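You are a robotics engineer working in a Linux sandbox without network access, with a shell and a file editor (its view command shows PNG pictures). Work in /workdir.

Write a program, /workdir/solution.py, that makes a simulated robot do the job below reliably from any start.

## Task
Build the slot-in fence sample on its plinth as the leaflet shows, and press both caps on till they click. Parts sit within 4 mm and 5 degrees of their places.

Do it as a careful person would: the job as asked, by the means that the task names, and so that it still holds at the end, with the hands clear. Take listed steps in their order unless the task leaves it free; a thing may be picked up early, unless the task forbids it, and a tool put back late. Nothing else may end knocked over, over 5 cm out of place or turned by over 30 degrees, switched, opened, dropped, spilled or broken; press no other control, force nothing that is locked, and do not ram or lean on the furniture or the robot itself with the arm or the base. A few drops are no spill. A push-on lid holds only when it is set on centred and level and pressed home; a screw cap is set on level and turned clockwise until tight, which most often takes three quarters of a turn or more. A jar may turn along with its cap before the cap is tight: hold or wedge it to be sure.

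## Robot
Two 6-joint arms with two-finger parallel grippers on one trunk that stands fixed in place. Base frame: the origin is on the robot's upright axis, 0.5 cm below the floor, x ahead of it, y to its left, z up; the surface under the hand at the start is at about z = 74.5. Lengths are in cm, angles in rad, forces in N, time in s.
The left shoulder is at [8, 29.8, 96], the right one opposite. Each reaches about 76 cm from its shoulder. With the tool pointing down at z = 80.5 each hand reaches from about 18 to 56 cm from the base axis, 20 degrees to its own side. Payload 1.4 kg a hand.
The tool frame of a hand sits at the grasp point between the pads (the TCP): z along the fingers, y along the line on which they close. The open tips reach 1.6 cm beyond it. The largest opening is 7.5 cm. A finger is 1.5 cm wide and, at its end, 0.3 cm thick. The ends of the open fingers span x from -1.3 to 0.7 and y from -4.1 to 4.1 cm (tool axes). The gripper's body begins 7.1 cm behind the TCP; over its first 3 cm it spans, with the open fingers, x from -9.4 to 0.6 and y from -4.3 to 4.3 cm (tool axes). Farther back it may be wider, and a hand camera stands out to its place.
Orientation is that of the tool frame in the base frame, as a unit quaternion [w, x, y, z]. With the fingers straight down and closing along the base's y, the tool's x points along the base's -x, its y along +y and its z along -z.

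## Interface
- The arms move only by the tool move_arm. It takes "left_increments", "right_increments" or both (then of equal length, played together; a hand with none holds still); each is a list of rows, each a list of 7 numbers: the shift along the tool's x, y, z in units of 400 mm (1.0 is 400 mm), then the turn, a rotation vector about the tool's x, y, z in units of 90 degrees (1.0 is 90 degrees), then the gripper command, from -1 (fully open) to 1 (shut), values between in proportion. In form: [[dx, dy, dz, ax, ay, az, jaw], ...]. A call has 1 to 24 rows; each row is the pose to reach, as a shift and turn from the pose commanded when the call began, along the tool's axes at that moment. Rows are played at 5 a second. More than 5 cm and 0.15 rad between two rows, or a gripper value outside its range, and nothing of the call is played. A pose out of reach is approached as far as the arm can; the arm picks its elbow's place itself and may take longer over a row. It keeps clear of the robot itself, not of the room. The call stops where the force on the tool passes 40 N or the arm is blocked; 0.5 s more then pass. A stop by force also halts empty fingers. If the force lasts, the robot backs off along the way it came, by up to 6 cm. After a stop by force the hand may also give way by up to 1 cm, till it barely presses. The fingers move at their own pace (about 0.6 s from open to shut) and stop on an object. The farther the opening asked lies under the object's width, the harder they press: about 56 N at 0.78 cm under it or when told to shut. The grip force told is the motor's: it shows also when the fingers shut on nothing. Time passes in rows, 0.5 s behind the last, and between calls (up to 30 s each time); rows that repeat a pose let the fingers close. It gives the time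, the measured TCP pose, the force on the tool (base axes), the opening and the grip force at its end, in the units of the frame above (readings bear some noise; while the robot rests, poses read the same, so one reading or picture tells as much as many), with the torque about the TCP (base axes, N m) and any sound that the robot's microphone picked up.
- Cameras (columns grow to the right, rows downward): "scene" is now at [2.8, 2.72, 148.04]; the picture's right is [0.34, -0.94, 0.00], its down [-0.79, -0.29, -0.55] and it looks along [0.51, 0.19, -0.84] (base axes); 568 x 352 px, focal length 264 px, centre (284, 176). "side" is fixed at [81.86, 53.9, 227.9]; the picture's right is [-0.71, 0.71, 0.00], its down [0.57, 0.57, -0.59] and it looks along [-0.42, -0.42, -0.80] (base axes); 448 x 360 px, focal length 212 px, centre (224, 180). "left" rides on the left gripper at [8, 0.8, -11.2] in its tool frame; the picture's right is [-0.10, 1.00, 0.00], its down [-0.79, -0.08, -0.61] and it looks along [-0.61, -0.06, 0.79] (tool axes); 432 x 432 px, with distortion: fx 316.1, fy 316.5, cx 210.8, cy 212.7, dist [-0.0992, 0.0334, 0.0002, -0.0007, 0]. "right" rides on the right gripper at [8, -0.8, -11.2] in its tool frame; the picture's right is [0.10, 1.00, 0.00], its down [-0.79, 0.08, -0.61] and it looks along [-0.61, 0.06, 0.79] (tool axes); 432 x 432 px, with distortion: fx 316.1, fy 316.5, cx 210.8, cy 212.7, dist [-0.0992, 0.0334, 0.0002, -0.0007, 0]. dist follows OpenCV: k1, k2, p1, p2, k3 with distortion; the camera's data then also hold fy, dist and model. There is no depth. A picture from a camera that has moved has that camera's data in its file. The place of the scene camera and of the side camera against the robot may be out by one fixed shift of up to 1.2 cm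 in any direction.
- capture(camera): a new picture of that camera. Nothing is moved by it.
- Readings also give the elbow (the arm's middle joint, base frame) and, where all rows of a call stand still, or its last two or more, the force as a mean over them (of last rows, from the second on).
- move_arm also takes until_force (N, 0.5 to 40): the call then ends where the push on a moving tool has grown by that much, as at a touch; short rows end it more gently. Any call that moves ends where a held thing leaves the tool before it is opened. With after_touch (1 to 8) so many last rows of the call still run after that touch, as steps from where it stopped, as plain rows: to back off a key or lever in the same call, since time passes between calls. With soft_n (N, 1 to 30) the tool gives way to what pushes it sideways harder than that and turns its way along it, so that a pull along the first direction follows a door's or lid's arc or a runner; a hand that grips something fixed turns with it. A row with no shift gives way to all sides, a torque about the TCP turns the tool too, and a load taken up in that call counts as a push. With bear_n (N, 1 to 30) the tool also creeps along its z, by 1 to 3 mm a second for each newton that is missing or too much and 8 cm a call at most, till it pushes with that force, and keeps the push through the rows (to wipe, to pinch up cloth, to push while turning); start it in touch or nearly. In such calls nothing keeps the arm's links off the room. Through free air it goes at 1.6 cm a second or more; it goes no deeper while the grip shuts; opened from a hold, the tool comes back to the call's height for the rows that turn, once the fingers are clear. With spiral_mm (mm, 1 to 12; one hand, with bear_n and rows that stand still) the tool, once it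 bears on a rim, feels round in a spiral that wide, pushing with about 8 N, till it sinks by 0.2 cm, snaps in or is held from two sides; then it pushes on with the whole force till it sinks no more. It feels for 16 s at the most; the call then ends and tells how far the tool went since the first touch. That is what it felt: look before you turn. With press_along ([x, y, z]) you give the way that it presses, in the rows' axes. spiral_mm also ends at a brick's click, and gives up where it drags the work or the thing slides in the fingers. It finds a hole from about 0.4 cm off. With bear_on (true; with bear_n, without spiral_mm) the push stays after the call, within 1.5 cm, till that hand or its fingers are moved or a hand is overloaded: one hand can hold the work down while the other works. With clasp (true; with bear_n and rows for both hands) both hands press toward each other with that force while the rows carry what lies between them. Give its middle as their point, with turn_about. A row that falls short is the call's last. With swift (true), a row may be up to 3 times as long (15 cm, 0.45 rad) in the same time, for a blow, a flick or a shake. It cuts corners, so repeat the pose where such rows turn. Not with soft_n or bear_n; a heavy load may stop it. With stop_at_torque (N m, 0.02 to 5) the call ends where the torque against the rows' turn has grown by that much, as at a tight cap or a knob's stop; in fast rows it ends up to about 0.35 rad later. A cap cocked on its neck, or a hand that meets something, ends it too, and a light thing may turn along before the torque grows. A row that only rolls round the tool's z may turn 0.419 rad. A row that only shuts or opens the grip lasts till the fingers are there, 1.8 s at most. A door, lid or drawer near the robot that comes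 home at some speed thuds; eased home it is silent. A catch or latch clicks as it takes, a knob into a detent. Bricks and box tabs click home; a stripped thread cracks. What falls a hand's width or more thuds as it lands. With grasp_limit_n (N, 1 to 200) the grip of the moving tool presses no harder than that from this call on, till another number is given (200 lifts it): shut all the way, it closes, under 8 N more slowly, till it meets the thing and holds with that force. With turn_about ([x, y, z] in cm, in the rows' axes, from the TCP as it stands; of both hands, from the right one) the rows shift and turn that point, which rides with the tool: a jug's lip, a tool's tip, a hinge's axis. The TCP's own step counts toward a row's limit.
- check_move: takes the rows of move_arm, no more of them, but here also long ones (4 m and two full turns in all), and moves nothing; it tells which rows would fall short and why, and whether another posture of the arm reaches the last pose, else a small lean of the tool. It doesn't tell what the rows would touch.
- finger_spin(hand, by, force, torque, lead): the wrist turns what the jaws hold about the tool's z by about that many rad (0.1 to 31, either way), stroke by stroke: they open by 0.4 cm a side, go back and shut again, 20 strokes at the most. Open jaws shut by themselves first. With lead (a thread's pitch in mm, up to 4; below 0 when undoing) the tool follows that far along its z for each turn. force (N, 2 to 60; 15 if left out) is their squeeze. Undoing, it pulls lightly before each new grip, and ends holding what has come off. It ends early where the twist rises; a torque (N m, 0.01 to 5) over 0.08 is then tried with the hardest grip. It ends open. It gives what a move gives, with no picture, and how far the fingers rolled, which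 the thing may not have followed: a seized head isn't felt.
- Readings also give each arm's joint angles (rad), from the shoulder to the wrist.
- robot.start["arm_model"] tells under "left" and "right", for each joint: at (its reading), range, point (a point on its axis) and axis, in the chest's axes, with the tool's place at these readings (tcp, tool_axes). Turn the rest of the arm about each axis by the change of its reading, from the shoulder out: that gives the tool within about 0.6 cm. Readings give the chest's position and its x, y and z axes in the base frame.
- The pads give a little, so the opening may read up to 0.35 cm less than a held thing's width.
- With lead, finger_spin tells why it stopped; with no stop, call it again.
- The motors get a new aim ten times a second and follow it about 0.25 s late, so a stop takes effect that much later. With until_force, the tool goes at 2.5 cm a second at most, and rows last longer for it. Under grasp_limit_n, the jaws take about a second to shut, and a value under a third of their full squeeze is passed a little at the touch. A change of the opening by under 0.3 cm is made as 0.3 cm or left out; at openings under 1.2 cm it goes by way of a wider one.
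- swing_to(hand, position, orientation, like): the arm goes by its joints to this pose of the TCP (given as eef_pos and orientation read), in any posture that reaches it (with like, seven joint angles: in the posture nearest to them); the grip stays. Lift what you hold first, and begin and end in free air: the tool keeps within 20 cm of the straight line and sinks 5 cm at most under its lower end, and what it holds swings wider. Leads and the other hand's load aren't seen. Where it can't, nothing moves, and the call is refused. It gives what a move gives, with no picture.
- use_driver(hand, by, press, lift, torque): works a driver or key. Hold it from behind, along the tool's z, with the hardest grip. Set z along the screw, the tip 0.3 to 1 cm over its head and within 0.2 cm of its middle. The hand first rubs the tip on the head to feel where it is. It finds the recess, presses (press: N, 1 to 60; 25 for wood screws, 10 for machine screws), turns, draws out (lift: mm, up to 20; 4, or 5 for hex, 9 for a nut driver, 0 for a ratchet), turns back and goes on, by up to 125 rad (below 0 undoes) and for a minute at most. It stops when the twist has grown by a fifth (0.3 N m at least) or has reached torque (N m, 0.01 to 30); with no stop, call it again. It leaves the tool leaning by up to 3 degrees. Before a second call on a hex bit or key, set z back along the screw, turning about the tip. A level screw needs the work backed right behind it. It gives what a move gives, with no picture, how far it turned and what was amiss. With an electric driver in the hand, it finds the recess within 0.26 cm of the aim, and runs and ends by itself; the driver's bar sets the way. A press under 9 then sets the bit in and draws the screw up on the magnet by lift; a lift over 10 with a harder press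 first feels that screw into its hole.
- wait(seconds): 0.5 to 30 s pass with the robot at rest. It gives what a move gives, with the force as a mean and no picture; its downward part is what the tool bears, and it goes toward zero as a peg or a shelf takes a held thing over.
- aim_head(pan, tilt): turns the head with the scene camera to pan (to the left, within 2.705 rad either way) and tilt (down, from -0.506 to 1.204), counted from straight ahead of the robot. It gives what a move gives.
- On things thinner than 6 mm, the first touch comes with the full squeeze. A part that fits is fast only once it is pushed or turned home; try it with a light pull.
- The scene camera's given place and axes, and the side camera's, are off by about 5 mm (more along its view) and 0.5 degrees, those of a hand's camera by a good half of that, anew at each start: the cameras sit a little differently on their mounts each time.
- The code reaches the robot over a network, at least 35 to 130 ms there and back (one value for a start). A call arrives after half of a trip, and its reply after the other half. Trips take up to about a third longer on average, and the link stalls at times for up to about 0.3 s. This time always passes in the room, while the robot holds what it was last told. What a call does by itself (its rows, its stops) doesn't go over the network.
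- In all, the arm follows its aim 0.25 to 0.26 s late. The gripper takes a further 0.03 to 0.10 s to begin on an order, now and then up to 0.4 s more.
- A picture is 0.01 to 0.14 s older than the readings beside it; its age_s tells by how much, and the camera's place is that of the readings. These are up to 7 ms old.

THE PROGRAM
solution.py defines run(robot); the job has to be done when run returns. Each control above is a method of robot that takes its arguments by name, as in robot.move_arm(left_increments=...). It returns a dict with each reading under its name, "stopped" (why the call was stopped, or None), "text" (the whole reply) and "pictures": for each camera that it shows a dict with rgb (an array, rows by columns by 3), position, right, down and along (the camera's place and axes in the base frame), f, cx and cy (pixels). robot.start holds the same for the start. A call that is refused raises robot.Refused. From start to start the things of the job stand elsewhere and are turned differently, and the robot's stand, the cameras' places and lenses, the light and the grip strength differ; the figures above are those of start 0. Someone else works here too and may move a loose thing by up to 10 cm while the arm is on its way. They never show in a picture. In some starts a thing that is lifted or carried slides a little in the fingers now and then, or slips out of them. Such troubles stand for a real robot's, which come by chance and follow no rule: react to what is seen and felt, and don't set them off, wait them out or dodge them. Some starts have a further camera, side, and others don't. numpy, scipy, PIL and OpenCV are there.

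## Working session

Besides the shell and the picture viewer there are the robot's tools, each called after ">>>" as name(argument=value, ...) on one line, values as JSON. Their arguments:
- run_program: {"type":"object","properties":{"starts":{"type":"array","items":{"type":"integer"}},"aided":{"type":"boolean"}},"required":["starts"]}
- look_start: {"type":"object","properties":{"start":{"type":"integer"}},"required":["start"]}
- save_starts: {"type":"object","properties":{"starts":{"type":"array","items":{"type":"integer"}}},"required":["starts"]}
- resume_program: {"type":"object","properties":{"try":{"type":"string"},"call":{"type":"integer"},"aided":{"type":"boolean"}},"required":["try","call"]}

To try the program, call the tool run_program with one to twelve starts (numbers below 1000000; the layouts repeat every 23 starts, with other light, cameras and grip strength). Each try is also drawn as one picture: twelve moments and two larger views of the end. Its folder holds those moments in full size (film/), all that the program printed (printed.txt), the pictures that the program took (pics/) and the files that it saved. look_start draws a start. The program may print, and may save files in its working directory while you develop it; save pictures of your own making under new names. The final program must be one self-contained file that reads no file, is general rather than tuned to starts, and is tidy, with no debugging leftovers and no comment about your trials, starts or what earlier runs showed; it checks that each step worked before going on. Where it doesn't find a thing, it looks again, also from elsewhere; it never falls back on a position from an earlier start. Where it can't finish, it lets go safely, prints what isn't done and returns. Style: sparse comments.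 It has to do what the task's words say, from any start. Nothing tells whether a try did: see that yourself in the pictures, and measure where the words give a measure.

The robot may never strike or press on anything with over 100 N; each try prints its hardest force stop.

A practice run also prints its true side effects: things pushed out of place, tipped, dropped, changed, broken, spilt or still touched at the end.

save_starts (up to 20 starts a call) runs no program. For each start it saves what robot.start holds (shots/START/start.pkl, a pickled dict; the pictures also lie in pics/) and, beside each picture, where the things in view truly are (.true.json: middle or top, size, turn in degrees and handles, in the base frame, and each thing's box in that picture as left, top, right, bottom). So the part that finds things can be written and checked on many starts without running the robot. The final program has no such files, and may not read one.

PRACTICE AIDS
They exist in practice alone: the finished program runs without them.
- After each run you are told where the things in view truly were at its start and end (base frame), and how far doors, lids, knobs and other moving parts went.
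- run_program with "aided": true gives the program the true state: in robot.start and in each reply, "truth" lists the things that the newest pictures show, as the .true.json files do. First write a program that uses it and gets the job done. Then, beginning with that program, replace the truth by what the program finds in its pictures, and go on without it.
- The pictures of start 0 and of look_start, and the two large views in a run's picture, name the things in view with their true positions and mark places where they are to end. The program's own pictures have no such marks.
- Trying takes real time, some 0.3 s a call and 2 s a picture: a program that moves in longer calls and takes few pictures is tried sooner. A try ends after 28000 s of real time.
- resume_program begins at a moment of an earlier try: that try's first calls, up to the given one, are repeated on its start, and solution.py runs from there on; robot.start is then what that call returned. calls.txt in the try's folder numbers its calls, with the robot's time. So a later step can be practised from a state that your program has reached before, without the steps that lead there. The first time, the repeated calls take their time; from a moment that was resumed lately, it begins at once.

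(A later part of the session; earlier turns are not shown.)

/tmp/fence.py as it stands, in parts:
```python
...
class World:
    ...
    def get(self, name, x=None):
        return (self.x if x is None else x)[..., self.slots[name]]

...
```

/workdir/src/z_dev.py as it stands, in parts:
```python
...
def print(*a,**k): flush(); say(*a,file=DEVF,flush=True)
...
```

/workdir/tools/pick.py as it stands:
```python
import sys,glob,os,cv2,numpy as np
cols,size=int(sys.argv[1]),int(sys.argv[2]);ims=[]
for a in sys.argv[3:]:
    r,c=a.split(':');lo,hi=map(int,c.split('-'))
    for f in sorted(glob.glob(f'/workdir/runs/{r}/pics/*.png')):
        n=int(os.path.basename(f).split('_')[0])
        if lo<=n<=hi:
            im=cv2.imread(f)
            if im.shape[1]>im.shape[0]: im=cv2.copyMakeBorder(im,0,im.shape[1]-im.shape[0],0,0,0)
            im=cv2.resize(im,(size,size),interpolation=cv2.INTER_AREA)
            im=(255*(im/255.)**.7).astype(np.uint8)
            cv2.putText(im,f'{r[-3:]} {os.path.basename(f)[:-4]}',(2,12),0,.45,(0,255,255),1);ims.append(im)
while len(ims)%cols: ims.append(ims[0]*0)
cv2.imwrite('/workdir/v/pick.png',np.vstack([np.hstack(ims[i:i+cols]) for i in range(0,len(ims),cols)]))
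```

View /workdir/v/pick.png

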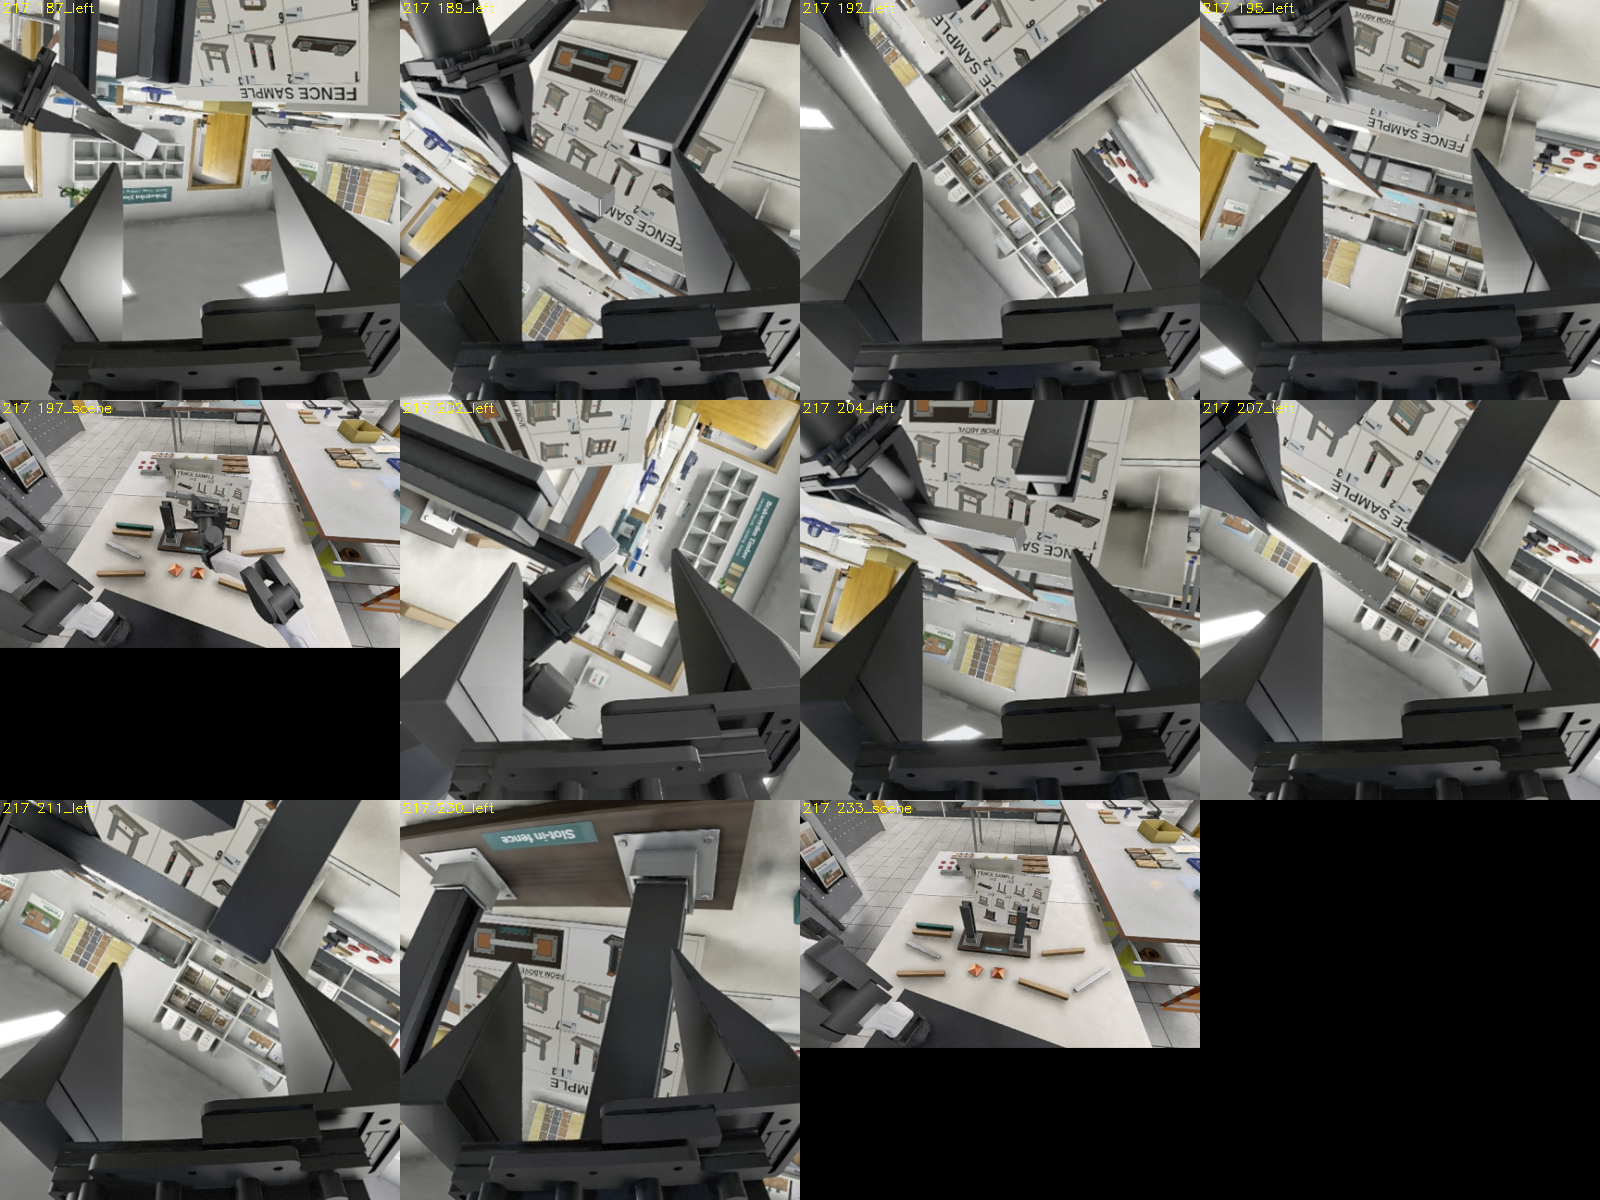

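```bash
cd /workdir && python tools/pick.py 5 320 042_start220:238-328; sed -n 200,286p runs/042_start220/calls.txt | awk '{printf "%s:%s:%s ",$1,$2,substr($4,1,1)}'; ls runs/042_start220/film runs/042_start217/film
```

```text
200:420.6:m 201:420.7:c 202:422.2:m 203:422.3:c 204:424.5:m 205:426.2:m 206:427.8:m 207:429.5:m 208:430.9:m 209:436.5:m 210:437.9:m 211:443.2:m 212:443.3:c 213:448.4:m 214:448.4:c 215:453.4:m 216:453.5:c 217:454.7:m 218:460.1:m 219:462.5:m 220:462.6:c 221:464.9:w 222:465.7:s 223:469.7:m 224:469.7:c 225:476.4:m 226:480.0:m 227:480.0:c 228:484.4:m 229:485.8:m 230:491.4:m 231:492.8:m 232:492.8:c 233:495.3:m 234:495.4:c 235:500.7:m 236:500.7:c 237:501.9:m 238:507.3:m 239:509.6:m 240:509.7:c 241:511.9:w 242:512.7:s 243:517.9:m 244:518.0:c 245:525.2:m 246:528.8:m 247:532.4:m 248:532.4:c 249:541.3:m 250:543.7:m 251:545.5:m 252:546.7:m 253:548.3:m 254:554.3:m 255:555.3:m 256:555.4:c 257:559.5:m 258:559.5:c 259:561.5:m 260:561.5:c 261:564.0:m 262:565.2:m 263:566.6:m 264:572.1:m 265:575.7:m 266:577.1:m 267:580.7:m 268:580.7:c 269:585.6:m 270:585.7:c 271:587.2:m 272:592.6:m 273:595.0:m 274:595.0:c 275:596.8:m 276:598.6:m 277:600.4:m 278:601.4:m 279:602.6:m 280:604.2:m 281:610.5:m 282:614.9:m 283:618.1:m 284:618.2:c 285:620.8:w 286:626.5:m runs/042_start217/film:
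00_0s.png
01_52s.png
02_106s.png
03_186s.png
04_273s.png
05_419s.png
06_587s.png
07_720s.png
08_822s.png
09_971s.png
10_1203s.png
11_1360s.png

runs/042_start220/film:
00_0s.png
01_54s.png
02_112s.png
03_180s.png
04_290s.png
05_412s.png
06_626s.png
07_719s.png
08_840s.png
09_959s.png
10_1148s.png
11_1308s.png
```

View /workdir/v/pick.png

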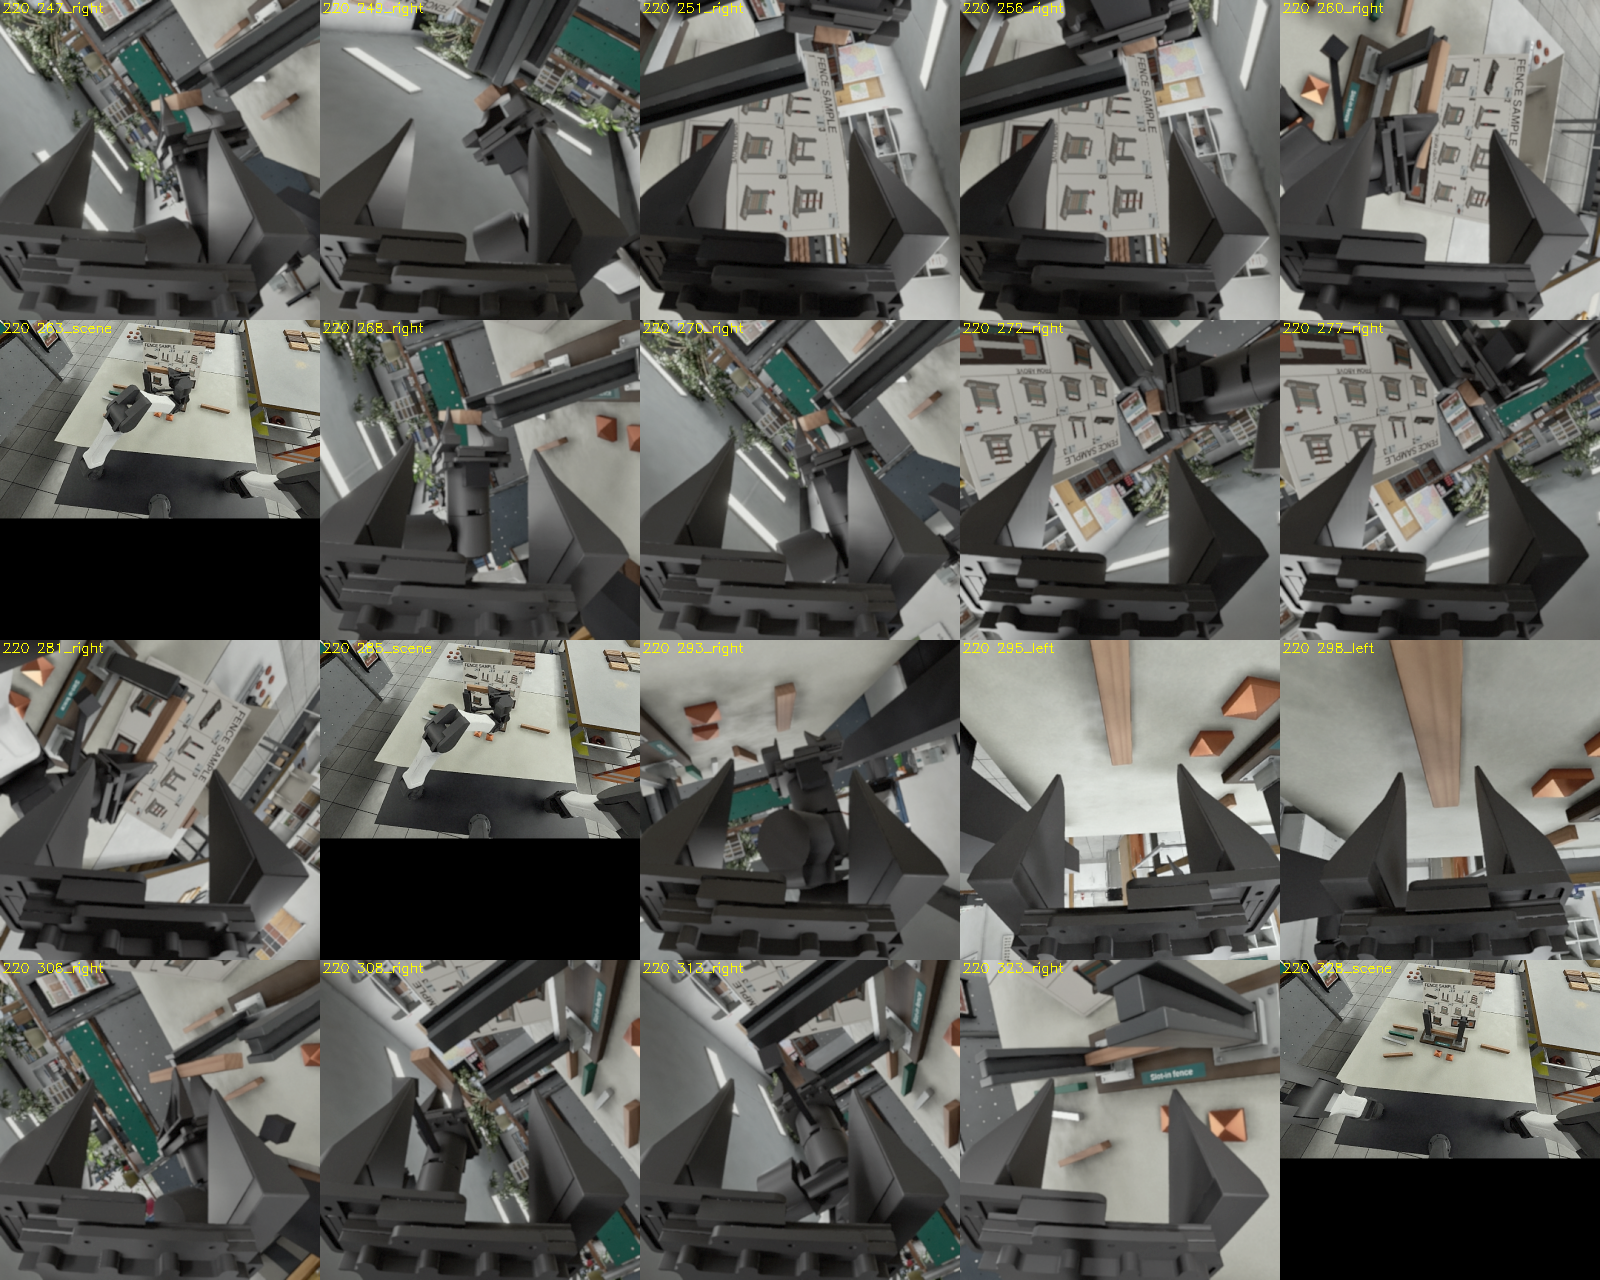

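```bash
cd /workdir && sed -n 1156,1430p solution.py
```

```text
# ---------------------------------------------------------------- looking, picking up and handing over

PARKED = {'left': np.array([-1.4, -.2, 1.7, 1.2, QUARTER, 0]), 'right': np.array([-1.1, -.2, 1.7, 1.2, QUARTER, 0])}
WAITING = {'left': np.array([-.5, 0, 1.4, .9, QUARTER, 0]), 'right': np.array([.5, 0, 1.4, .9, QUARTER, 0])}
LYING_DOUBT = np.array([.25, .25, .01, .001, .001, .03])
HELD_DOUBT = np.array([.15, .02, .15, .004, .02, .004])
SPARE = 1.8


def cramp(room):
    return 4 * np.maximum(.25 - room, 0) + 15 * np.maximum(.1 - room, 0)


def grips(kind, size):
    """All the ways to hold a part: tool poses in its frame, their costs, and its width between the fingers."""
    half, out = SHAPES[kind].half * size, []
    for close, enter, free in itertools.permutations(range(3)):
        if kind == 'cap' and enter == 2:
            ways = grid([1], range(-180, 180, 10), (-1.2, 0, 1.2))
        elif kind != 'cap' and free == half.argmax():
            ways = grid((1, -1), range(-50, 51, 10), np.arange(-3, 4) * (2.8 if kind == 'post' else 2))
        else:
            continue
        for (side, lean, along), flip in itertools.product(ways, (1, -1)):
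            z, y = -side * np.eye(3)[enter], flip * np.eye(3)[close]
            pinch = along * size * np.eye(3)[free] + (half[enter] - (.7 if kind == 'cap' else .8)) * z
            T = pose(pinch, np.c_[np.cross(y, z), y, z] @ turn(1, deg(lean))) @ pose([-.15, 0, .45 - TIP])
            cost = .02 * along ** 2 + (lean / 70) ** 2
            if kind == 'cap':  # The soft wrist presses best from right above.
                pads, wrist = abs(apply(T, [.7 * UP, -WRIST_TO_TCP - LINK * UP])[:, free])
                cost = .3 * pads + .15 * max(wrist - 16, 0)
            out.append((T, cost, 2 * half[close]))
    poses, costs, widths = map(np.array, zip(*out))
    body = hand_balls('left', 0.)[FINGER_BALLS:]
    clear = (box_distance(apply(poses, body[:, :3]), np.eye(4), half) - body[:, 3]).min(1) > 1.2
    return poses[clear], costs[clear], widths[clear]


class Worker:
    def __init__(self, robot):
        self.robot, self.rng = robot, np.random.default_rng(0)
        self.world = w = World(table=74.)
        self.body = Body(robot, w)
        for hand in SIDE:
            w.mount[hand] = inv(read_pose(robot.start, hand)) @ View(w, hand, robot.start['pictures'][hand]).given

    def posts(self):
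        return sorted([t for t in self.world.known('post') if t.on == 'plinth'], key=lambda t: t.scaled[0])

    def picture(self, camera):
        return View(self.world, camera, self.robot.capture(camera=camera)['pictures'][camera])

    def spot(self, view, thing):
        """Fits a part. One that has shifted in the fingers calls for a new plan."""
        before, found = self.world.local(thing), view.refind(thing) if thing.on in SIDE else view.fit(thing)
        far, turned = gap(before, self.world.local(thing))
        if thing.on in SIDE and (far > 2. or turned > deg(12)):
            raise Trouble(f'the {thing.kind} has shifted in the fingers')
        return found

    def glance(self, camera, but=None):
        """Takes a picture and gets its bearings from the plinth and its posts."""
        w, view = self.world, self.picture(camera)
        w.loosen(w.plinth, [.02, .02, 0, 0, 0, .0005])
        if w.plinth.on and view.fit(w.plinth, least=24) is False:
            view.fit_moved(w.plinth, 3 * LYING_DOUBT, need=.85, least=100)
        for post in self.posts():
            if post is not but:
                view.fit(post, least=24)
        return view

    def go(self, hand, T, margin=2.5):
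        """Travels to a tool pose or a posture."""
        w, space = self.world, Space(self.world, hand, [self.world.posture(OTHER[hand])])
        q, room = w.reach(hand, T) if np.ndim(T) == 2 else (T, 1)
        margins = (margin, margin / 2, .6) if room > -.02 and space.clearance(q) > -.7 else ()
        if not any(self.body.travel(hand, q, space, least) for least in margins):
            raise Trouble(f'the {hand} arm finds no free way')

    def park(self, *hands):
        for hand in hands:
            q = (WAITING if self.world.held(hand) else PARKED)[hand]
            if norm(self.world.posture(hand) - q) > .2:
                self.go(hand, q)

    def make_way(self, hand, postures):
        """Moves this arm toward its parking place till it is well clear of these postures of the other arm."""
        w = self.world
        way = np.linspace(w.posture(hand), PARKED[hand], 12)
        postures = [*np.linspace(w.posture(OTHER[hand]), postures[0], 4)[1:-1], *postures]
        clear = Space(w, hand, postures, skip=w.things).clearance(way, 9.) > 3.5
        clear &= Space(w, hand).clearance(way) > 1.5
        if not clear[0]:
            self.go(hand, way[clear.argmax()] if clear.any() else PARKED[hand])

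    def viewpoints(self, hand, points, side, distance, spread=.3, margin=2.5, bonus=None, own=(), others=()):
        """Postures from which the hand's camera sees the points, best first; `side` points from them to the camera."""
        w, rng, n = self.world, self.rng, 20000
        away = unit(unit(side) + spread * rng.normal(size=(n, 3)) * rng.choice([1, 1, 2.2], (n, 1)))
        far = distance * np.exp(.2 * rng.normal(size=n))
        R = tool_axes(heading(-away), np.arccos(away[:, 2]), rng.uniform(-np.pi, np.pi, n))
        R = R @ rot([0, .3, 0] + rng.normal(size=(n, 3)) * [.25, .1, 0])
        tool = pose(points.mean(0) + far[:, None] * away - R @ w.mount[hand][:3, 3], R)
        Q, room = w.reach(hand, tool)
        Q, tool, away, far = (each[room > .06] for each in (Q, tool, away, far))
        p = apply(inv(tool @ w.mount[hand]), points)
        across, down = (p[..., k] / np.maximum(p[..., 2], 1) for k in (0, 1))
        seen = (abs(across) < .58) & (down > -.58) & ((down < -.17) | (abs(across) < .17) & (down < .2))
        screens = [(inv(w.place(t) @ pose(R=w.size * np.eye(3))), t.shape.solids) for t in w.known() if t not in own]
        for T, solids in screens + [(inv(T), solids) for T, solids in arm_solids(w, OTHER[hand])]:
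            eyes = apply(T, apply(tool, w.mount[hand][:3, 3]))
            seen &= ~np.array([crossed(point, eyes, solids, .1) for point in apply(T, points)]).T
        score = 4 * seen.mean(1) - norm(away - unit(side), axis=1) / spread / 3 - abs(np.log(far / distance))
        score += bonus(Q) if bonus else -.1 * norm((Q - w.posture(hand)) * LEVERS, axis=1)
        space = Space(w, hand, [w.posture(OTHER[hand]), *others], apart=2.)
        for some in np.array_split(Q[np.argsort(-score)], len(Q) // 60 + 1):
            yield from some[space.clearance(some) > margin]

    def face(self, hand, points, side, distance, margin=2.5, **options):
        """Brings the hand's camera to where it sees the points."""
        w = self.world
        if not w.held(hand):
            self.body.spread(hand, FULL_OPEN)
        for q in itertools.islice(self.viewpoints(hand, points, side, distance, margin=margin, **options), 4):
            if self.body.travel(hand, q, Space(w, hand, [w.posture(OTHER[hand])]), margin):
                return
        raise NoViewpoint('there is no place to look from')

    def calibrate(self, hand):
        """Looks at the plinth from unlike postures, which tells the errors of the arm and of its camera."""
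        w, used = self.world, []

        def unlike(Q):
            return min(len(used), 1) * .8 * norm(Q[:, None] - np.array(used or [Q[0]]), axis=-1).min(1).clip(max=1.3)

        for _ in range(11):
            points = apply(w.place(w.plinth), w.size * grid((-13, 0, 13), (-4, 4), [3]))
            side = unit(shoulder(hand) - points.mean(0)) + UP
            margin, spread = (3., .6) if used else (5., .2)
            self.face(hand, points, side, 32, margin, spread=spread, bonus=unlike, own=[w.plinth])
            if self.picture(hand).fit(w.plinth, need=.7):
                used.append(w.posture(hand))
            if len(used) == 7:
                return self.park(hand)
        raise Trouble('the plinth is not made out by the ' + hand + ' camera')

    def rate(self, hand, thing, holds, widths, course):
        """What it costs to bring a part through these poses with each grip, the hand coming or going at the last."""
        w, tools = self.world, np.array(course)[:, None] @ holds
        Q, room = w.reach(hand, np.r_[tools, tools[-1:] @ drawn_back(5)])
        room, free = room.min(0), np.zeros(len(holds))
        for width in np.unique(widths):
            some, balls = (widths == width) & (room > .03), hand_balls(hand, width + SPARE)
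            balls[:, 3] += np.clip(-.1 * balls[:, 2], 0, .5)
            space = Space(w, hand, skip=[thing], balls=balls)
            free[some] = np.where(space.clearance(Q[:, some]).min(0) > .02, space.clearance(Q[:, some], 1.).min(0), 0)
        return np.where(free > .2, cramp(room) + np.maximum(1 - free, 0), np.inf)

    def meeting(self, thing, giver, holds, widths, first, final):
        """The cheapest hand-over: its cost, the two grips, and where the part is held for it."""
        w, rng, taker, n = self.world, self.rng, OTHER[giver], 2500
        pairs = itertools.product(*[np.argsort(cost)[:min(70, np.isfinite(cost).sum())] for cost in (first, final)])
        best, tried = (np.inf,), 0
        for a, b in sorted(pairs, key=lambda pair: first[pair[0]] + final[pair[1]]):
            if first[a] + final[b] > best[0] or tried > 40:
                break
            A, B = hand_balls(giver, widths[a] + SPARE), hand_balls(taker, widths[b] + SPARE)
            D = inv(holds[a] @ drawn_back([0, 2, 4, 0, 0])) @ holds[b] @ drawn_back([0, 0, 0, 2, 4])
            apart = (ball_distance(apply(D, B[:, :3]), A[:, :3], A[:, 3]) - B[:, 3]).min()
            if apart < .8:
                continue
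            tried += 1
            places = rng.uniform([-15, -26, 9], [30, -13, 22], (n, 3))
            T = w.place(w.plinth) @ pose(places, Rotation.random(n, rng).as_matrix())
            (Qa, room_a), (Qb, room_b) = (w.reach(hand, np.array([T @ holds[k], T @ holds[k] @ drawn_back(7)]))
                                          for hand, k in ((giver, a), (taker, b)))
            room = np.minimum(room_a, room_b).min(0)
            way = norm((Qa[0] - solve(giver, w.place(thing) @ holds[a])[0]) * LEVERS, axis=1)
            cost = first[a] + final[b] + max(1.5 - apart, 0) + 3 * np.maximum(.3 - room, 0) + .3 * way
            for k in [k for k in np.argsort(cost) if room[k] > .08 and cost[k] < best[0]][:12]:
                sides = (giver, Qa[:, k], np.r_[A, part_balls(thing, inv(holds[a]), w.size)]), (taker, Qb[:, k], B)
                bodies = [arm_balls(hand, Q[0], balls[FINGER_BALLS:len(B)]) for hand, Q, balls in sides]
                free = np.min([Space(w, hand, skip=[thing], balls=balls).clearance(Q) for hand, Q, balls in sides])
                if free > 2.5 and (ball_distance(bodies[0][0], *bodies[1]) - bodies[0][1]).min() > 1.5:
                    best = cost[k], a, b, T[k]
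                    break
        return best

    def take(self, thing, hand, hold, width, back, tip=np.eye(4)):
        """Closes in on a part in stages, looking at each, and grips it. `tip` is how it tips as the fingers shut."""
        w, body = self.world, self.body
        doubt = HELD_DOUBT if thing.on in SIDE else LYING_DOUBT
        body.spread(hand, FULL_OPEN)
        for stage, distance in enumerate(back):
            T = w.place(thing) @ tip @ hold @ drawn_back(distance)
            self.go(hand, T) if stage == 0 else body.line(hand, T, step=2.5)
            body.spread(hand, width + SPARE + 2 * abs(tip[1, 2]))
            w.loosen(thing, doubt, .6 * (stage == 0))
            if not self.spot(self.glance(hand, thing), thing):
                raise Trouble(f'the {thing.kind} is not where it was')
        body.line(hand, *w.place(thing) @ tip @ hold @ drawn_back([1, .5, .2, 0]), step=1.)
        at = inv(w.frame(hand)) @ w.place(thing) @ tip
        opening = body.grip(hand, 0)
        if not -.5 < opening - width < .25:
            raise Trouble(f'the grip missed the {thing.kind}')
        k = abs(at[1, :3]).argmax()
        at = pose(R=rot(np.cross(at[:3, k] * np.sign(at[1, k]), Y))) @ at
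        w.put(thing, hand, pose(at[:3, 3] * [1, 0, 1], at[:3, :3]), [.2, .08, .2, .01, .025, .01])

    def pick(self, thing, hand, hold, width, tip):
        w, T = self.world, self.world.place(thing) @ tip @ hold
        far, fitted = np.arange(5, 14), thing.on == 'plinth'
        Q, room = w.reach(hand, T @ drawn_back(far))
        last = max(np.cumprod((room > .03) & (Space(w, hand, skip=[thing]).clearance(Q) > 1)).sum() - 1, 0)
        self.make_way(OTHER[hand], [Q[last], solve(hand, T)[0]])
        self.take(thing, hand, hold, width, (far[last], 5 if thing.kind == 'post' else 4), tip)
        self.lift_clear(hand) if fitted else self.body.line(hand, shifted(w.frame(hand), 4 * UP))

    def lift_clear(self, hand):
        """Lifts the held part free in short steps with a shake, so that no post is drawn along."""
        w, T = self.world, self.world.frame(hand)
        for height in np.arange(1.2, 25, 1.2):
            if Space(w, hand).clearance(w.posture(hand)) > .7:
                break
            self.body.settle(hand, shifted(T, height * UP), push=0.)

    def tool_for(self, thing, T):
        return T @ inv(self.world.local(thing))

    def hand_over(self, thing, T, hold, width):
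        w, giver, taker = self.world, thing.on, OTHER[thing.on]
        self.make_way(taker, [solve(giver, self.tool_for(thing, T))[0]])
        self.go(giver, self.tool_for(thing, T))
        self.take(thing, taker, hold @ pose(.4 * UP * (thing.kind != 'cap')), width, (7, 4))
        self.body.grip(giver, w.opening[giver] + SPARE)
        self.body.line(giver, w.frame(giver) @ drawn_back(7))

    def fetch(self, thing, courses):
        """Gets a part into a hand that can bring it along one of the courses or, failing that, into any hand."""
        w, T, plans = self.world, self.world.place(thing), []
        holds, costs, widths = grips(thing.kind, w.size)
        final = {hand: costs + np.min([self.rate(hand, thing, holds, widths, c) for c in courses], 0) for hand in SIDE}
        angles = deg([0, 10, -10, 18, -18, 26, -26, 34, -34] if thing.kind in STACK and thing.on == 'table' else [0])
        for angle, short, risk in [*zip(angles, 3.2 * angles ** 2, 4 * abs(angles)), (0., .45, 3.)]:
            if min([plan[0] for plan in plans], default=np.inf) < 1.7 + risk:
                break
            tip, shallow = pose(R=turn(0, angle)), holds @ drawn_back(short)
            tip[:3, 3] = T[2, :3] * ((abs((T @ tip)[2, :3]) - abs(T[2, :3])) @ thing.shape.half) * w.size
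            lift = [shifted(T @ tip, 4 * UP), T @ tip]
            for hand in SIDE:
                first = self.rate(hand, thing, shallow, widths + 2 * abs(tip[1, 2]), lift) + costs + risk
                direct = first + np.minimum(final[hand], 9.)
                plan = direct.min(), direct.argmin(), None, None
                if plan[0] > 2:
                    handed = self.meeting(thing, hand, holds, widths, first + 1, final[OTHER[hand]])
                    plan = handed if handed[0] < plan[0] else plan
                if plan[0] < np.inf:
                    plans.append((*plan, (hand, shallow[plan[1]], widths[plan[1]], tip)))
        if not plans:
            raise Trouble(f'there is no way to take the {thing.kind}')
        *_, second, place, how = min(plans, key=lambda plan: plan[0])
        self.pick(thing, *how)
        if second is not None:
            self.hand_over(thing, place, holds[second], widths[second])

    def best_course(self, thing, courses):
        w, hand = self.world, thing.on
        Q, room = w.reach(hand, self.tool_for(thing, np.array(courses)))
        free = Space(w, hand, balls=hand_balls(hand, w.opening[hand] + .7)).clearance(Q).min(1)
        costs = cramp(room.min(1)) + np.maximum(1.3 - free, 0) + .5 * self.rng.random(len(free)) * (thing.failures > 0)
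        costs[(room.min(1) < 0) | (free < -.6)] = np.inf
        return costs.argmin() if costs.min() < np.inf else None


# ---------------------------------------------------------------- keeping track of the parts
```

View /workdir/runs/042_start217/film/05_419s.png

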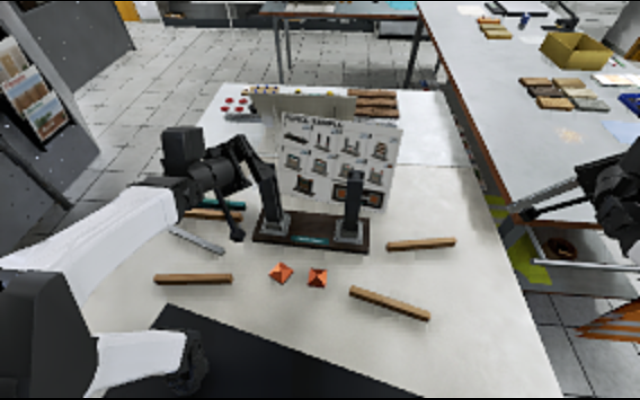

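```bash
cd /workdir && cat src/z_dev.py; cat src/x9.py; cat src/x14.py; grep -n "# DEV" src/[a-g]_*.py | cut -c1-200; cat tools/tr.sh
```

```text
import pickle, copy, time, traceback
KIND={'fence plinth':'plinth','grooved post':'post','fence rail':'rail','larch slat':'larch','teal slat':'teal','pyramid cap':'cap'}
np.set_printoptions(precision=2,suppress=True,linewidth=220)
def wrap(a, period=2 * np.pi): return (a + period / 2) % period - period / 2
LOG=dict(looks=[],moves=[])
say=print; DEVF=open('dev.txt','w')
SHOWN=[0]
def flush():
    for k in range(SHOWN[0],len(LOG['looks'])):
        l=LOG['looks'][k]; say('  look',k,'@',l['n'],l['cam'][0],' '.join(l['notes'][:14]),file=DEVF,flush=True)
    SHOWN[0]=len(LOG['looks'])
def print(*a,**k): flush(); say(*a,file=DEVF,flush=True)
class Spy:
    def __init__(s,robot): s.r=robot; s.start=robot.start; s.Refused=robot.Refused; s.n=0; s.truth=[]
    def __getattr__(s,name):
        def call(**kw):
            flush(); r=getattr(s.r,name)(**kw); s.n+=1
            if r.get('truth'): s.truth=r['truth']
            odd={k:v for k,v in r.items() if ' hand' in k or 'sound' in k or 'hear' in k}
            if r.get('stopped') or odd: print('   !',s.n,r.get('stopped'),odd)
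            return r
        return call
_match=View.match
def match(s,thing,edges,*args):
    s.last=None; ok=_match(s,thing,edges,*args); a=s.last
    if a and hasattr(s,'fits'):
        s.fits.append((ok,{k:v for k,v in a.items() if k in('u','agree','found')})); s.notes.append('%s%s n%d s%.1f %.2f z%.0f'%('+' if (edges&thing.shape.ends).any() else '| '+thing.kind,'' if ok else '!',len(a['u']),a['sigma'],a['support'],a['z']))
    return ok
View.match=match
_picture=Worker.picture
def picture(s,camera):
    pic=s.robot.capture(camera=camera)['pictures'][camera]; v=View(s.world,camera,pic); v.fits=[]; v.notes=[]
    LOG['looks'].append(dict(n=s.robot.n,cam=camera,pic={**pic,'rgb':cv2.imencode('.jpg',pic['rgb'],[cv2.IMWRITE_JPEG_QUALITY,96,cv2.IMWRITE_JPEG_SAMPLING_FACTOR,cv2.IMWRITE_JPEG_SAMPLING_FACTOR_444])[1]},world=__import__('zlib').compress(pickle.dumps(state(s.world)),1),fits=v.fits,notes=v.notes,truth=s.robot.truth))
    return v
Worker.picture=picture
def state(w): return dict(x=w.x,L=np.linalg.cholesky(w.P+1e-14*np.eye(len(w.x))).astype(np.float32),q=w.q,way=w.way,opening=w.opening,mount=w.mount,fixtures=w.fixtures,things=[{k:v for k,v in t.__dict__.items() if k!='shape'} for t in w.things])
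def restore(w,d):
    for k,v in d.items():
        if k!='things': setattr(w,k,v)
    w.P=w.L.astype(float)@w.L.T.astype(float)
    for t,e in zip(w.things,d['things']): t.__dict__.update(e)
    return w
_play=Body.play
def play(s,hand,aims,**kw):
    q0=s.world.q[hand]; a0=s.aim[hand]
    try: _play(s,hand,aims,**kw)
    finally: LOG['moves'].append(dict(n=s.robot.n,h=hand,q0=q0,a0=a0,aims=np.array(aims),q=s.world.q[hand],way=s.way[hand],F=s.reply[hand+'_wrist_force'],kw=kw,op=s.world.opening[hand],expect=s.lag.expect(hand,s.world.posture(hand),s.way[hand],s.load(hand)),clock=s.reply['clock']))
Body.play=play
def save(job):
    pickle.dump(LOG,open('log.pkl','wb'))
T0=time.time()
def checkpoint(job,name):
    b=job.body
    pickle.dump(dict(world=state(job.world),body=dict(aim=b.aim,jaw=b.jaw,way=b.way,unsure=b.unsure),lag=b.lag.__dict__,n=job.robot.n,name=name,job=dict(done=job.done,ruled_out=job.ruled_out)),open(name+'.pkl','wb')); save(job); print('CHECKPOINT',name,job.robot.n,'clock',b.reply['clock'],'real %.0f'%(time.time()-T0))
def resume(job):
    if 'SAVED' not in globals(): return None
    import base64,zlib
    d=pickle.loads(zlib.decompress(base64.b64decode(SAVED))); restore(job.world,d['world']); job.body.__dict__.update(d['body']); job.body.lag.__dict__.update(d['lag']); job.robot.n=d['n']; job.__dict__.update(d['job'])
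    return d['name']
def off(job,thing,T):
    D=inv(T)@job.world.place(thing); return 'off mm %s deg %s'%(10*D[:3,3],np.degrees(rotvec(D[:3,:3])))
def near(job,thing):
    p=job.world.place(thing)[:3,3]; c=[t for t in job.robot.truth if KIND.get(t['name'])==thing.kind]
    if not c: return ''
    t=min(c,key=lambda t:norm(p-t['centre'])); return 'true %s y%s t%s'%(t['centre'],t['yaw'],t['tilt'])
near_truth=near
def truths(job,kind):
    return [(t['centre'],t['yaw'],t['tilt'],t['foot_top_z']) for t in job.robot.truth if KIND.get(t['name'])==kind]
def run(robot):
    spy=Spy(robot)
    if 'SAVED' in globals(): spy.start={**robot.start,'pictures':{h:dict(right=X,down=Y,along=UP,position=X,f=1,cx=0,cy=0,rgb=np.ones((9,9,3))) for h in SIDE}}
    job=Builder(spy)
    try: experiment(job)
    except Exception as e: traceback.print_exc(file=DEVF); DEVF.flush(); say('EXC',repr(e))
    save(job)
def true_frame(job):
    c=[t for t in job.robot.truth if KIND.get(t['name'])=='plinth']
    if c: LOG['plinth']=c[0]
    t=LOG.get('plinth')
    return t and (pose([*t['centre'][:2],t['foot_top_z'][0]],turn(2,deg(t['yaw']))),t['size'][0]/34.1)
def true_off(job,thing):
    p=job.world.place(thing)[:3,3]; c=[t for t in job.robot.truth if KIND.get(t['name'])==thing.kind]; F=true_frame(job)
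    if not c or not F: return ''
    t=min(c,key=lambda t:norm(p-t['centre']))
    return 'TRUE %s y%.0f t%s'%(np.round(10*(apply(inv(F[0]),np.array(t['centre']))-job.world.size*thing.scaled),1),np.degrees(wrap(deg(t['yaw'])-heading(F[0][:3,0]),QUARTER)),t['tilt'])
def experiment(job):
    resume(job)
    try: job.build()
    except Trouble as t: say('GAVE UP',t)
    job.insist(job.clear_away)
    job.picture('scene')
    for t in sorted([t for t in job.world.things if t.on=='plinth'],key=lambda t:t.scaled[2]): print('END',t.kind,true_off(job,t))
    say('done',job.done,'calls',job.robot.n,'looks',len(LOG['looks']),'real %.0f'%(time.time()-T0))
STEPS=5; D=dict(bad=False)
_enter=Builder.enter
def enter(s,thing,fitting):
    if D['bad']:
        D['bad']=False; w=s.world; a,end=D['rng'].choice([-5,-4,4,5]),D['rng'].choice([-8,8])
        k=abs(w.local(thing)[1,:3]).argmax()
        w.put(thing,thing.on,w.local(thing)@pose(end*X)@pose(R=turn(k,deg(a)))@pose(-end*X),[.05,.02,.05,.003,.003,.003]); say('skew',thing.kind,a,end); print('SKEW')
    _enter(s,thing,fitting)
Builder.enter=enter
def experiment(job):
    D['rng']=np.random.default_rng(int(abs(job.robot.start['left_wrist_force'][0]*10+job.robot.start['left_eef_pos'][0]*1000+job.robot.start['right_eef_pos'][1]*777)))
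    try:
        if not resume(job): job.insist(job.get_ready); checkpoint(job,'p0')
        for kind,where in PLACES[job.done:STEPS]:
            job.part,job.body.clicks=None,0
            D['bad']=kind in STACK
            job.insist(job.fill,kind,where); job.done+=1; checkpoint(job,'p%d'%job.done)
    except Trouble as t: say('GAVE UP',t)
    job.insist(job.clear_away)
    job.picture('scene')
    for t in sorted([t for t in job.world.things if t.on=='plinth'],key=lambda t:t.scaled[2]): print('END',t.kind,true_off(job,t))
    say('done',job.done,'calls',job.robot.n,'looks',len(LOG['looks']),'real %.0f'%(time.time()-T0))
src/c_sight.py:196:            self.tried = getattr(self, 'tried', []) + [(guess, w.P is not start[1] and bool(self.agreed) and merit(guess))]  # DEV
src/c_sight.py:255:            if 'NOREFIT' in globals(): return found  # DEV
src/c_sight.py:269:        self.groove = total  # DEV
src/c_sight.py:300:        self.last = dict(u=u, n=n, offset=goal - J @ z, agree=agree, found=found, e=e, z=z @ z, sigma=sigma, support=agree[telling].mean())  # DEV
src/c_sight.py:404:            self.score = self.outlines(kind, T[None])[0]  # DEV
src/c_sight.py:427:        self.score = scores.max(); print('  fallen', kind, len(searches), '%.2f' % scores.max(), best[0][:3, 3], best[0][2, :3])  # DEV
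src/d_motion.py:171:        print('  anchor', hand, hand in self.unsure, '%.2f %.3f' % (far, turned))  # DEV
src/d_motion.py:223:            if held and (far > 1. or turned > .04): print('  behind %.2f %.3f' % (far, turned))  # DEV
src/e_skill.py:78:            print('go', hand, room, space.clearance(q), space.clearance(w.posture(hand)))  # DEV
src/e_skill.py:205:        print('  took', thing.kind, hand, 'off', (hold @ at)[:3, 3], 'opening', opening, width)  # DEV
src/e_skill.py:264:        print('fetch', thing.kind, T[:3, 3], 'cost %.2f' % _[0], how[0], 'tip %.0f' % np.degrees(np.arcsin(how[3][1, 2])), None if second is None else place[:3, 3])  # DEV
src/f_find.py:45:                print('  seek', kind, T[:3, 3], '%.2f' % search.score, thing.on, thing.on and w.place(thing)[2, :3])  # DEV
src/f_find.py:65:                print('GONE', thing.kind, w.place(thing)[:3, 3])  # DEV
src/f_find.py:111:        print('inspect', thing.kind, w.place(thing)[:3, 3], w.place(thing)[2, :3], near_truth(self, thing), getattr(view, 'groove', ''))  # DEV
src/f_find.py:173:            print('examined', w.place(thing)[:3, 3], w.place(thing)[2, :3], near_truth(self, thing))  # DEV
src/g_job.py:77:        print('low', fittings[k].low, 'grip', thing.on, inv(w.local(thing))[:3, 2:].T.ravel())  # DEV
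src/g_job.py:86:        before = inv(mouth()) @ w.place(thing)  # DEV
src/g_job.py:96:            print('  obs', seen, '%.2f' % doubt, off(self, thing, mouth() @ before)); before = inv(mouth()) @ w.place(thing)  # DEV
src/g_job.py:105:        print('  start', off(self, thing, fitting.above()))  # DEV
src/g_job.py:115:        print('  entered %.2f' % fitting.depth(thing), off(self, thing, fitting.at()))  # DEV
src/g_job.py:120:        print('DEPTH', thing.kind, '%.2f' % fitting.depth(thing), off(self, thing, fitting.at()), near(self, thing))  # DEV
src/g_job.py:158:            print('down %.2f %.2f' % (height, goal), off(self, bar, fitting.at(depth=depth - goal)))  # DEV
src/g_job.py:175:                print('  press', force, body.reply[hand + '_wrist_force'], body.clicks, off(self, self.part, T @ self.world.local(self.part)))  # DEV
src/g_job.py:208:                print('SEATED', thing.kind, need, off(self, thing, w.place(w.plinth) @ shifted(thing.at, w.size * thing.scaled)), true_off(self, thing), getattr(view, 'groove', ''))  
src/g_job.py:263:        if 'SAVED' in globals(): return  # DEV
src/g_job.py:284:                say('T%d:' % self.done, str(trouble).replace('the ', '')[:70]); print('TROUBLE', trouble)  # DEV
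src/g_job.py:295:        checkpoint(self, 'p%d' % self.done)  # DEV
src/g_job.py:300:            checkpoint(self, 'p%d' % self.done)  # DEV
#!/bin/bash
# tr.sh runprefix pattern lines width
for r in /workdir/runs/$1*; do grep -q "TROUBLE.*$2" $r/dev.txt && { echo "== ${r##*/}"; grep -v '^  look [0-9]* @ [0-9]* s ' $r/dev.txt | grep -B$3 "TROUBLE.*$2" | sed -E 's/ +/ /g; s/\| (plinth|post) n[0-9]+ s[0-9.]+ [0-9.]+ z[0-9]+( \+!? n[0-9]+ s[0-9.]+ [0-9.]+ z[0-9]+)?/P/g; s/([0-9]\.[0-9])[0-9]([] ])/\1\2/g; s/off mm //; s/ deg / /' | cut -c1-${4:-130}; }; done
```

```bash
cd /workdir && cat > solution.py <<'E'
def run(robot):
    print(robot.start['right_opening'], robot.start['right_eef_pos'], robot.start['right_orientation'], robot.start['right_wrist_force'])
    for c in ('scene', 'right'):
        r = robot.capture(camera=c)
        for t in r.get('truth', []):
            if c == 'scene' and t['name'] in ('fence rail', 'grooved post', 'fence plinth'): print(t['name'], t['centre'], t['yaw'], t['tilt'], t['foot_top_z'])
E
```

```text
(no output)
```

>>> resume_program(try="042_start217", call=177, aided=true)

```text
start 217: the program ran to its end; ended at 385 s after 2 calls; force stops 0; side effects: slot rail6 is still touched; picture: runs/043_start217/film.png
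truly, at the start (base frame, cm): fence plinth middle [52.5, 21.3, 76.3], turned -79.0 degrees; grooved post middle [61.6, 50.0, 85.5], turned -49.0 degrees; grooved post middle [62.4, -0.2, 85.5], turned -39.0 degrees; fence rail middle [37.9, 54.8, 74.4], turned -97.0 degrees; larch slat middle [36.4, -5.5, 75.0], turned -92.0 degrees; larch slat middle [26.3, 47.4, 75.0], turned -71.0 degrees; larch slat middle [57.6, -12.2, 75.0], turned -67.0 degrees; teal slat middle [52.4, 56.7, 75.0], turned -79.0 degrees; larch slat middle [47.6, 55.5, 75.0], turned -78.0 degrees; fence rail middle [51.5, -10.6, 74.4], turned -76.0 degrees; pyramid cap middle [36.0, 25.1, 74.6], turned -107.0 degrees; pyramid cap middle [37.8, 14.6, 74.6], turned -80.0 degrees; fence sample leaflet middle [74.9, 20.4, 85.8], turned -86.0 degrees
truly, at the end (base frame, cm): fence plinth middle [52.5, 21.3, 76.3], turned -79.0 degrees; grooved post middle [50.4, 32.9, 88.3], turned -81.0 degrees; grooved post middle [54.6, 9.8, 88.3], turned -79.0 degrees; fence rail middle [37.9, 54.8, 74.4], turned -97.0 degrees; larch slat middle [36.4, -5.5, 75.0], turned -92.0 degrees; larch slat middle [26.3, 47.4, 75.0], turned -71.0 degrees; larch slat middle [57.6, -12.2, 75.0], turned -67.0 degrees; teal slat middle [52.4, 56.7, 75.0], turned -79.0 degrees; larch slat middle [47.6, 55.5, 75.0], turned -78.0 degrees; fence rail middle [50.8, 21.1, 99.7], turned -89.0 degrees; pyramid cap middle [36.0, 25.1, 74.6], turned -107.0 degrees; pyramid cap middle [37.8, 14.6, 74.6], turned -80.0 degrees; fence sample leaflet middle [74.9, 20.4, 85.8], turned -86.0 degrees
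1.86 [51.29, 20.76, 99.71] [0.428, 0.464, 0.549, 0.548] [3.1, 3.3, -3.3]
fence plinth [52.5, 21.3, 76.3] -79.0 0 [73.4, 79.2]
grooved post [50.4, 32.9, 88.3] -81.0 0 [76.3, 100.4]
grooved post [54.6, 9.8, 88.3] -79.0 0 [76.3, 100.4]
fence rail [37.9, 54.8, 74.4] -97.0 0 [73.4, 75.3]
fence rail [50.8, 21.1, 99.7] -89.0 2 [98.5, 101.0]
```

>>> resume_program(try="042_start217", call=187, aided=true)

```text
start 217: the program ran to its end; ended at 408 s after 2 calls; force stops 0; side effects: slot rail6 is still touched; picture: runs/044_start217/film.png
truly, at the start (base frame, cm): fence plinth middle [52.5, 21.3, 76.3], turned -79.0 degrees; grooved post middle [61.6, 50.0, 85.5], turned -49.0 degrees; grooved post middle [62.4, -0.2, 85.5], turned -39.0 degrees; fence rail middle [37.9, 54.8, 74.4], turned -97.0 degrees; larch slat middle [36.4, -5.5, 75.0], turned -92.0 degrees; larch slat middle [26.3, 47.4, 75.0], turned -71.0 degrees; larch slat middle [57.6, -12.2, 75.0], turned -67.0 degrees; teal slat middle [52.4, 56.7, 75.0], turned -79.0 degrees; larch slat middle [47.6, 55.5, 75.0], turned -78.0 degrees; fence rail middle [51.5, -10.6, 74.4], turned -76.0 degrees; pyramid cap middle [36.0, 25.1, 74.6], turned -107.0 degrees; pyramid cap middle [37.8, 14.6, 74.6], turned -80.0 degrees; fence sample leaflet middle [74.9, 20.4, 85.8], turned -86.0 degrees
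truly, at the end (base frame, cm): fence plinth middle [52.5, 21.3, 76.3], turned -79.0 degrees; grooved post middle [50.4, 32.8, 88.3], turned -81.0 degrees; grooved post middle [54.7, 9.9, 88.3], turned -81.0 degrees; fence rail middle [37.9, 54.8, 74.4], turned -97.0 degrees; larch slat middle [36.4, -5.5, 75.0], turned -92.0 degrees; larch slat middle [26.3, 47.4, 75.0], turned -71.0 degrees; larch slat middle [57.6, -12.2, 75.0], turned -67.0 degrees; teal slat middle [52.4, 56.7, 75.0], turned -79.0 degrees; larch slat middle [47.6, 55.5, 75.0], turned -78.0 degrees; fence rail middle [51.0, 20.7, 81.8], turned -88.0 degrees; pyramid cap middle [36.0, 25.1, 74.6], turned -107.0 degrees; pyramid cap middle [37.8, 14.6, 74.6], turned -80.0 degrees; fence sample leaflet middle [74.9, 20.4, 85.8], turned -86.0 degrees
1.86 [51.48, 20.57, 81.62] [0.431, 0.464, 0.545, 0.55] [-1.6, -2.2, 0.6]
fence plinth [52.5, 21.3, 76.3] -79.0 0 [73.4, 79.2]
grooved post [50.4, 32.8, 88.3] -81.0 0 [76.3, 100.4]
grooved post [54.7, 9.9, 88.3] -81.0 0 [76.3, 100.4]
fence rail [37.9, 54.8, 74.4] -97.0 0 [73.4, 75.3]
fence rail [51.0, 20.7, 81.8] -88.0 1 [80.6, 82.9]
```

>>> resume_program(try="042_start217", call=189, aided=true)

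```text
start 217: the program ran to its end; ended at 411 s after 2 calls; force stops 0; side effects: slot rail6 is still touched; picture: runs/045_start217/film.png
truly, at the start (base frame, cm): fence plinth middle [52.5, 21.3, 76.3], turned -79.0 degrees; grooved post middle [61.6, 50.0, 85.5], turned -49.0 degrees; grooved post middle [62.4, -0.2, 85.5], turned -39.0 degrees; fence rail middle [37.9, 54.8, 74.4], turned -97.0 degrees; larch slat middle [36.4, -5.5, 75.0], turned -92.0 degrees; larch slat middle [26.3, 47.4, 75.0], turned -71.0 degrees; larch slat middle [57.6, -12.2, 75.0], turned -67.0 degrees; teal slat middle [52.4, 56.7, 75.0], turned -79.0 degrees; larch slat middle [47.6, 55.5, 75.0], turned -78.0 degrees; fence rail middle [51.5, -10.6, 74.4], turned -76.0 degrees; pyramid cap middle [36.0, 25.1, 74.6], turned -107.0 degrees; pyramid cap middle [37.8, 14.6, 74.6], turned -80.0 degrees; fence sample leaflet middle [74.9, 20.4, 85.8], turned -86.0 degrees
truly, at the end (base frame, cm): fence plinth middle [52.5, 21.3, 76.3], turned -79.0 degrees; grooved post middle [50.4, 32.8, 88.3], turned -81.0 degrees; grooved post middle [54.7, 9.9, 88.3], turned -81.0 degrees; fence rail middle [37.9, 54.8, 74.4], turned -97.0 degrees; larch slat middle [36.4, -5.5, 75.0], turned -92.0 degrees; larch slat middle [26.3, 47.4, 75.0], turned -71.0 degrees; larch slat middle [57.6, -12.2, 75.0], turned -67.0 degrees; teal slat middle [52.4, 56.7, 75.0], turned -79.0 degrees; larch slat middle [47.6, 55.5, 75.0], turned -78.0 degrees; fence rail middle [44.4, 19.4, 80.7], turned -112.0 degrees; pyramid cap middle [36.0, 25.1, 74.6], turned -107.0 degrees; pyramid cap middle [37.8, 14.6, 74.6], turned -80.0 degrees; fence sample leaflet middle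 [74.9, 20.4, 85.8], turned -86.0 degrees
2.57 [44.26, 19.31, 80.92] [0.43, 0.461, 0.554, 0.543] [0.8, 1.6, -3.5]
fence plinth [52.5, 21.3, 76.3] -79.0 0 [73.4, 79.2]
grooved post [50.4, 32.8, 88.3] -81.0 0 [76.3, 100.4]
grooved post [54.7, 9.9, 88.3] -81.0 0 [76.3, 100.4]
fence rail [37.9, 54.8, 74.4] -97.0 0 [73.4, 75.3]
fence rail [44.4, 19.4, 80.7] -112.0 2 [79.3, 82.1]
```

```bash
cd /workdir && cp old/v040/solution.py solution.py; ls -d runs/04[3-9]*; ls runs/04[3-9]*/pics | tail -30
```

```text
runs/043_start217
runs/044_start217
runs/045_start217
runs/043_start217/pics:
213_left.json
213_left.png
214_scene.json
214_scene.png
215_right.json
215_right.png

runs/044_start217/pics:
227_scene.json
227_scene.png
228_right.json
228_right.png

runs/045_start217/pics:
230_scene.json
230_scene.png
231_right.json
231_right.png
```

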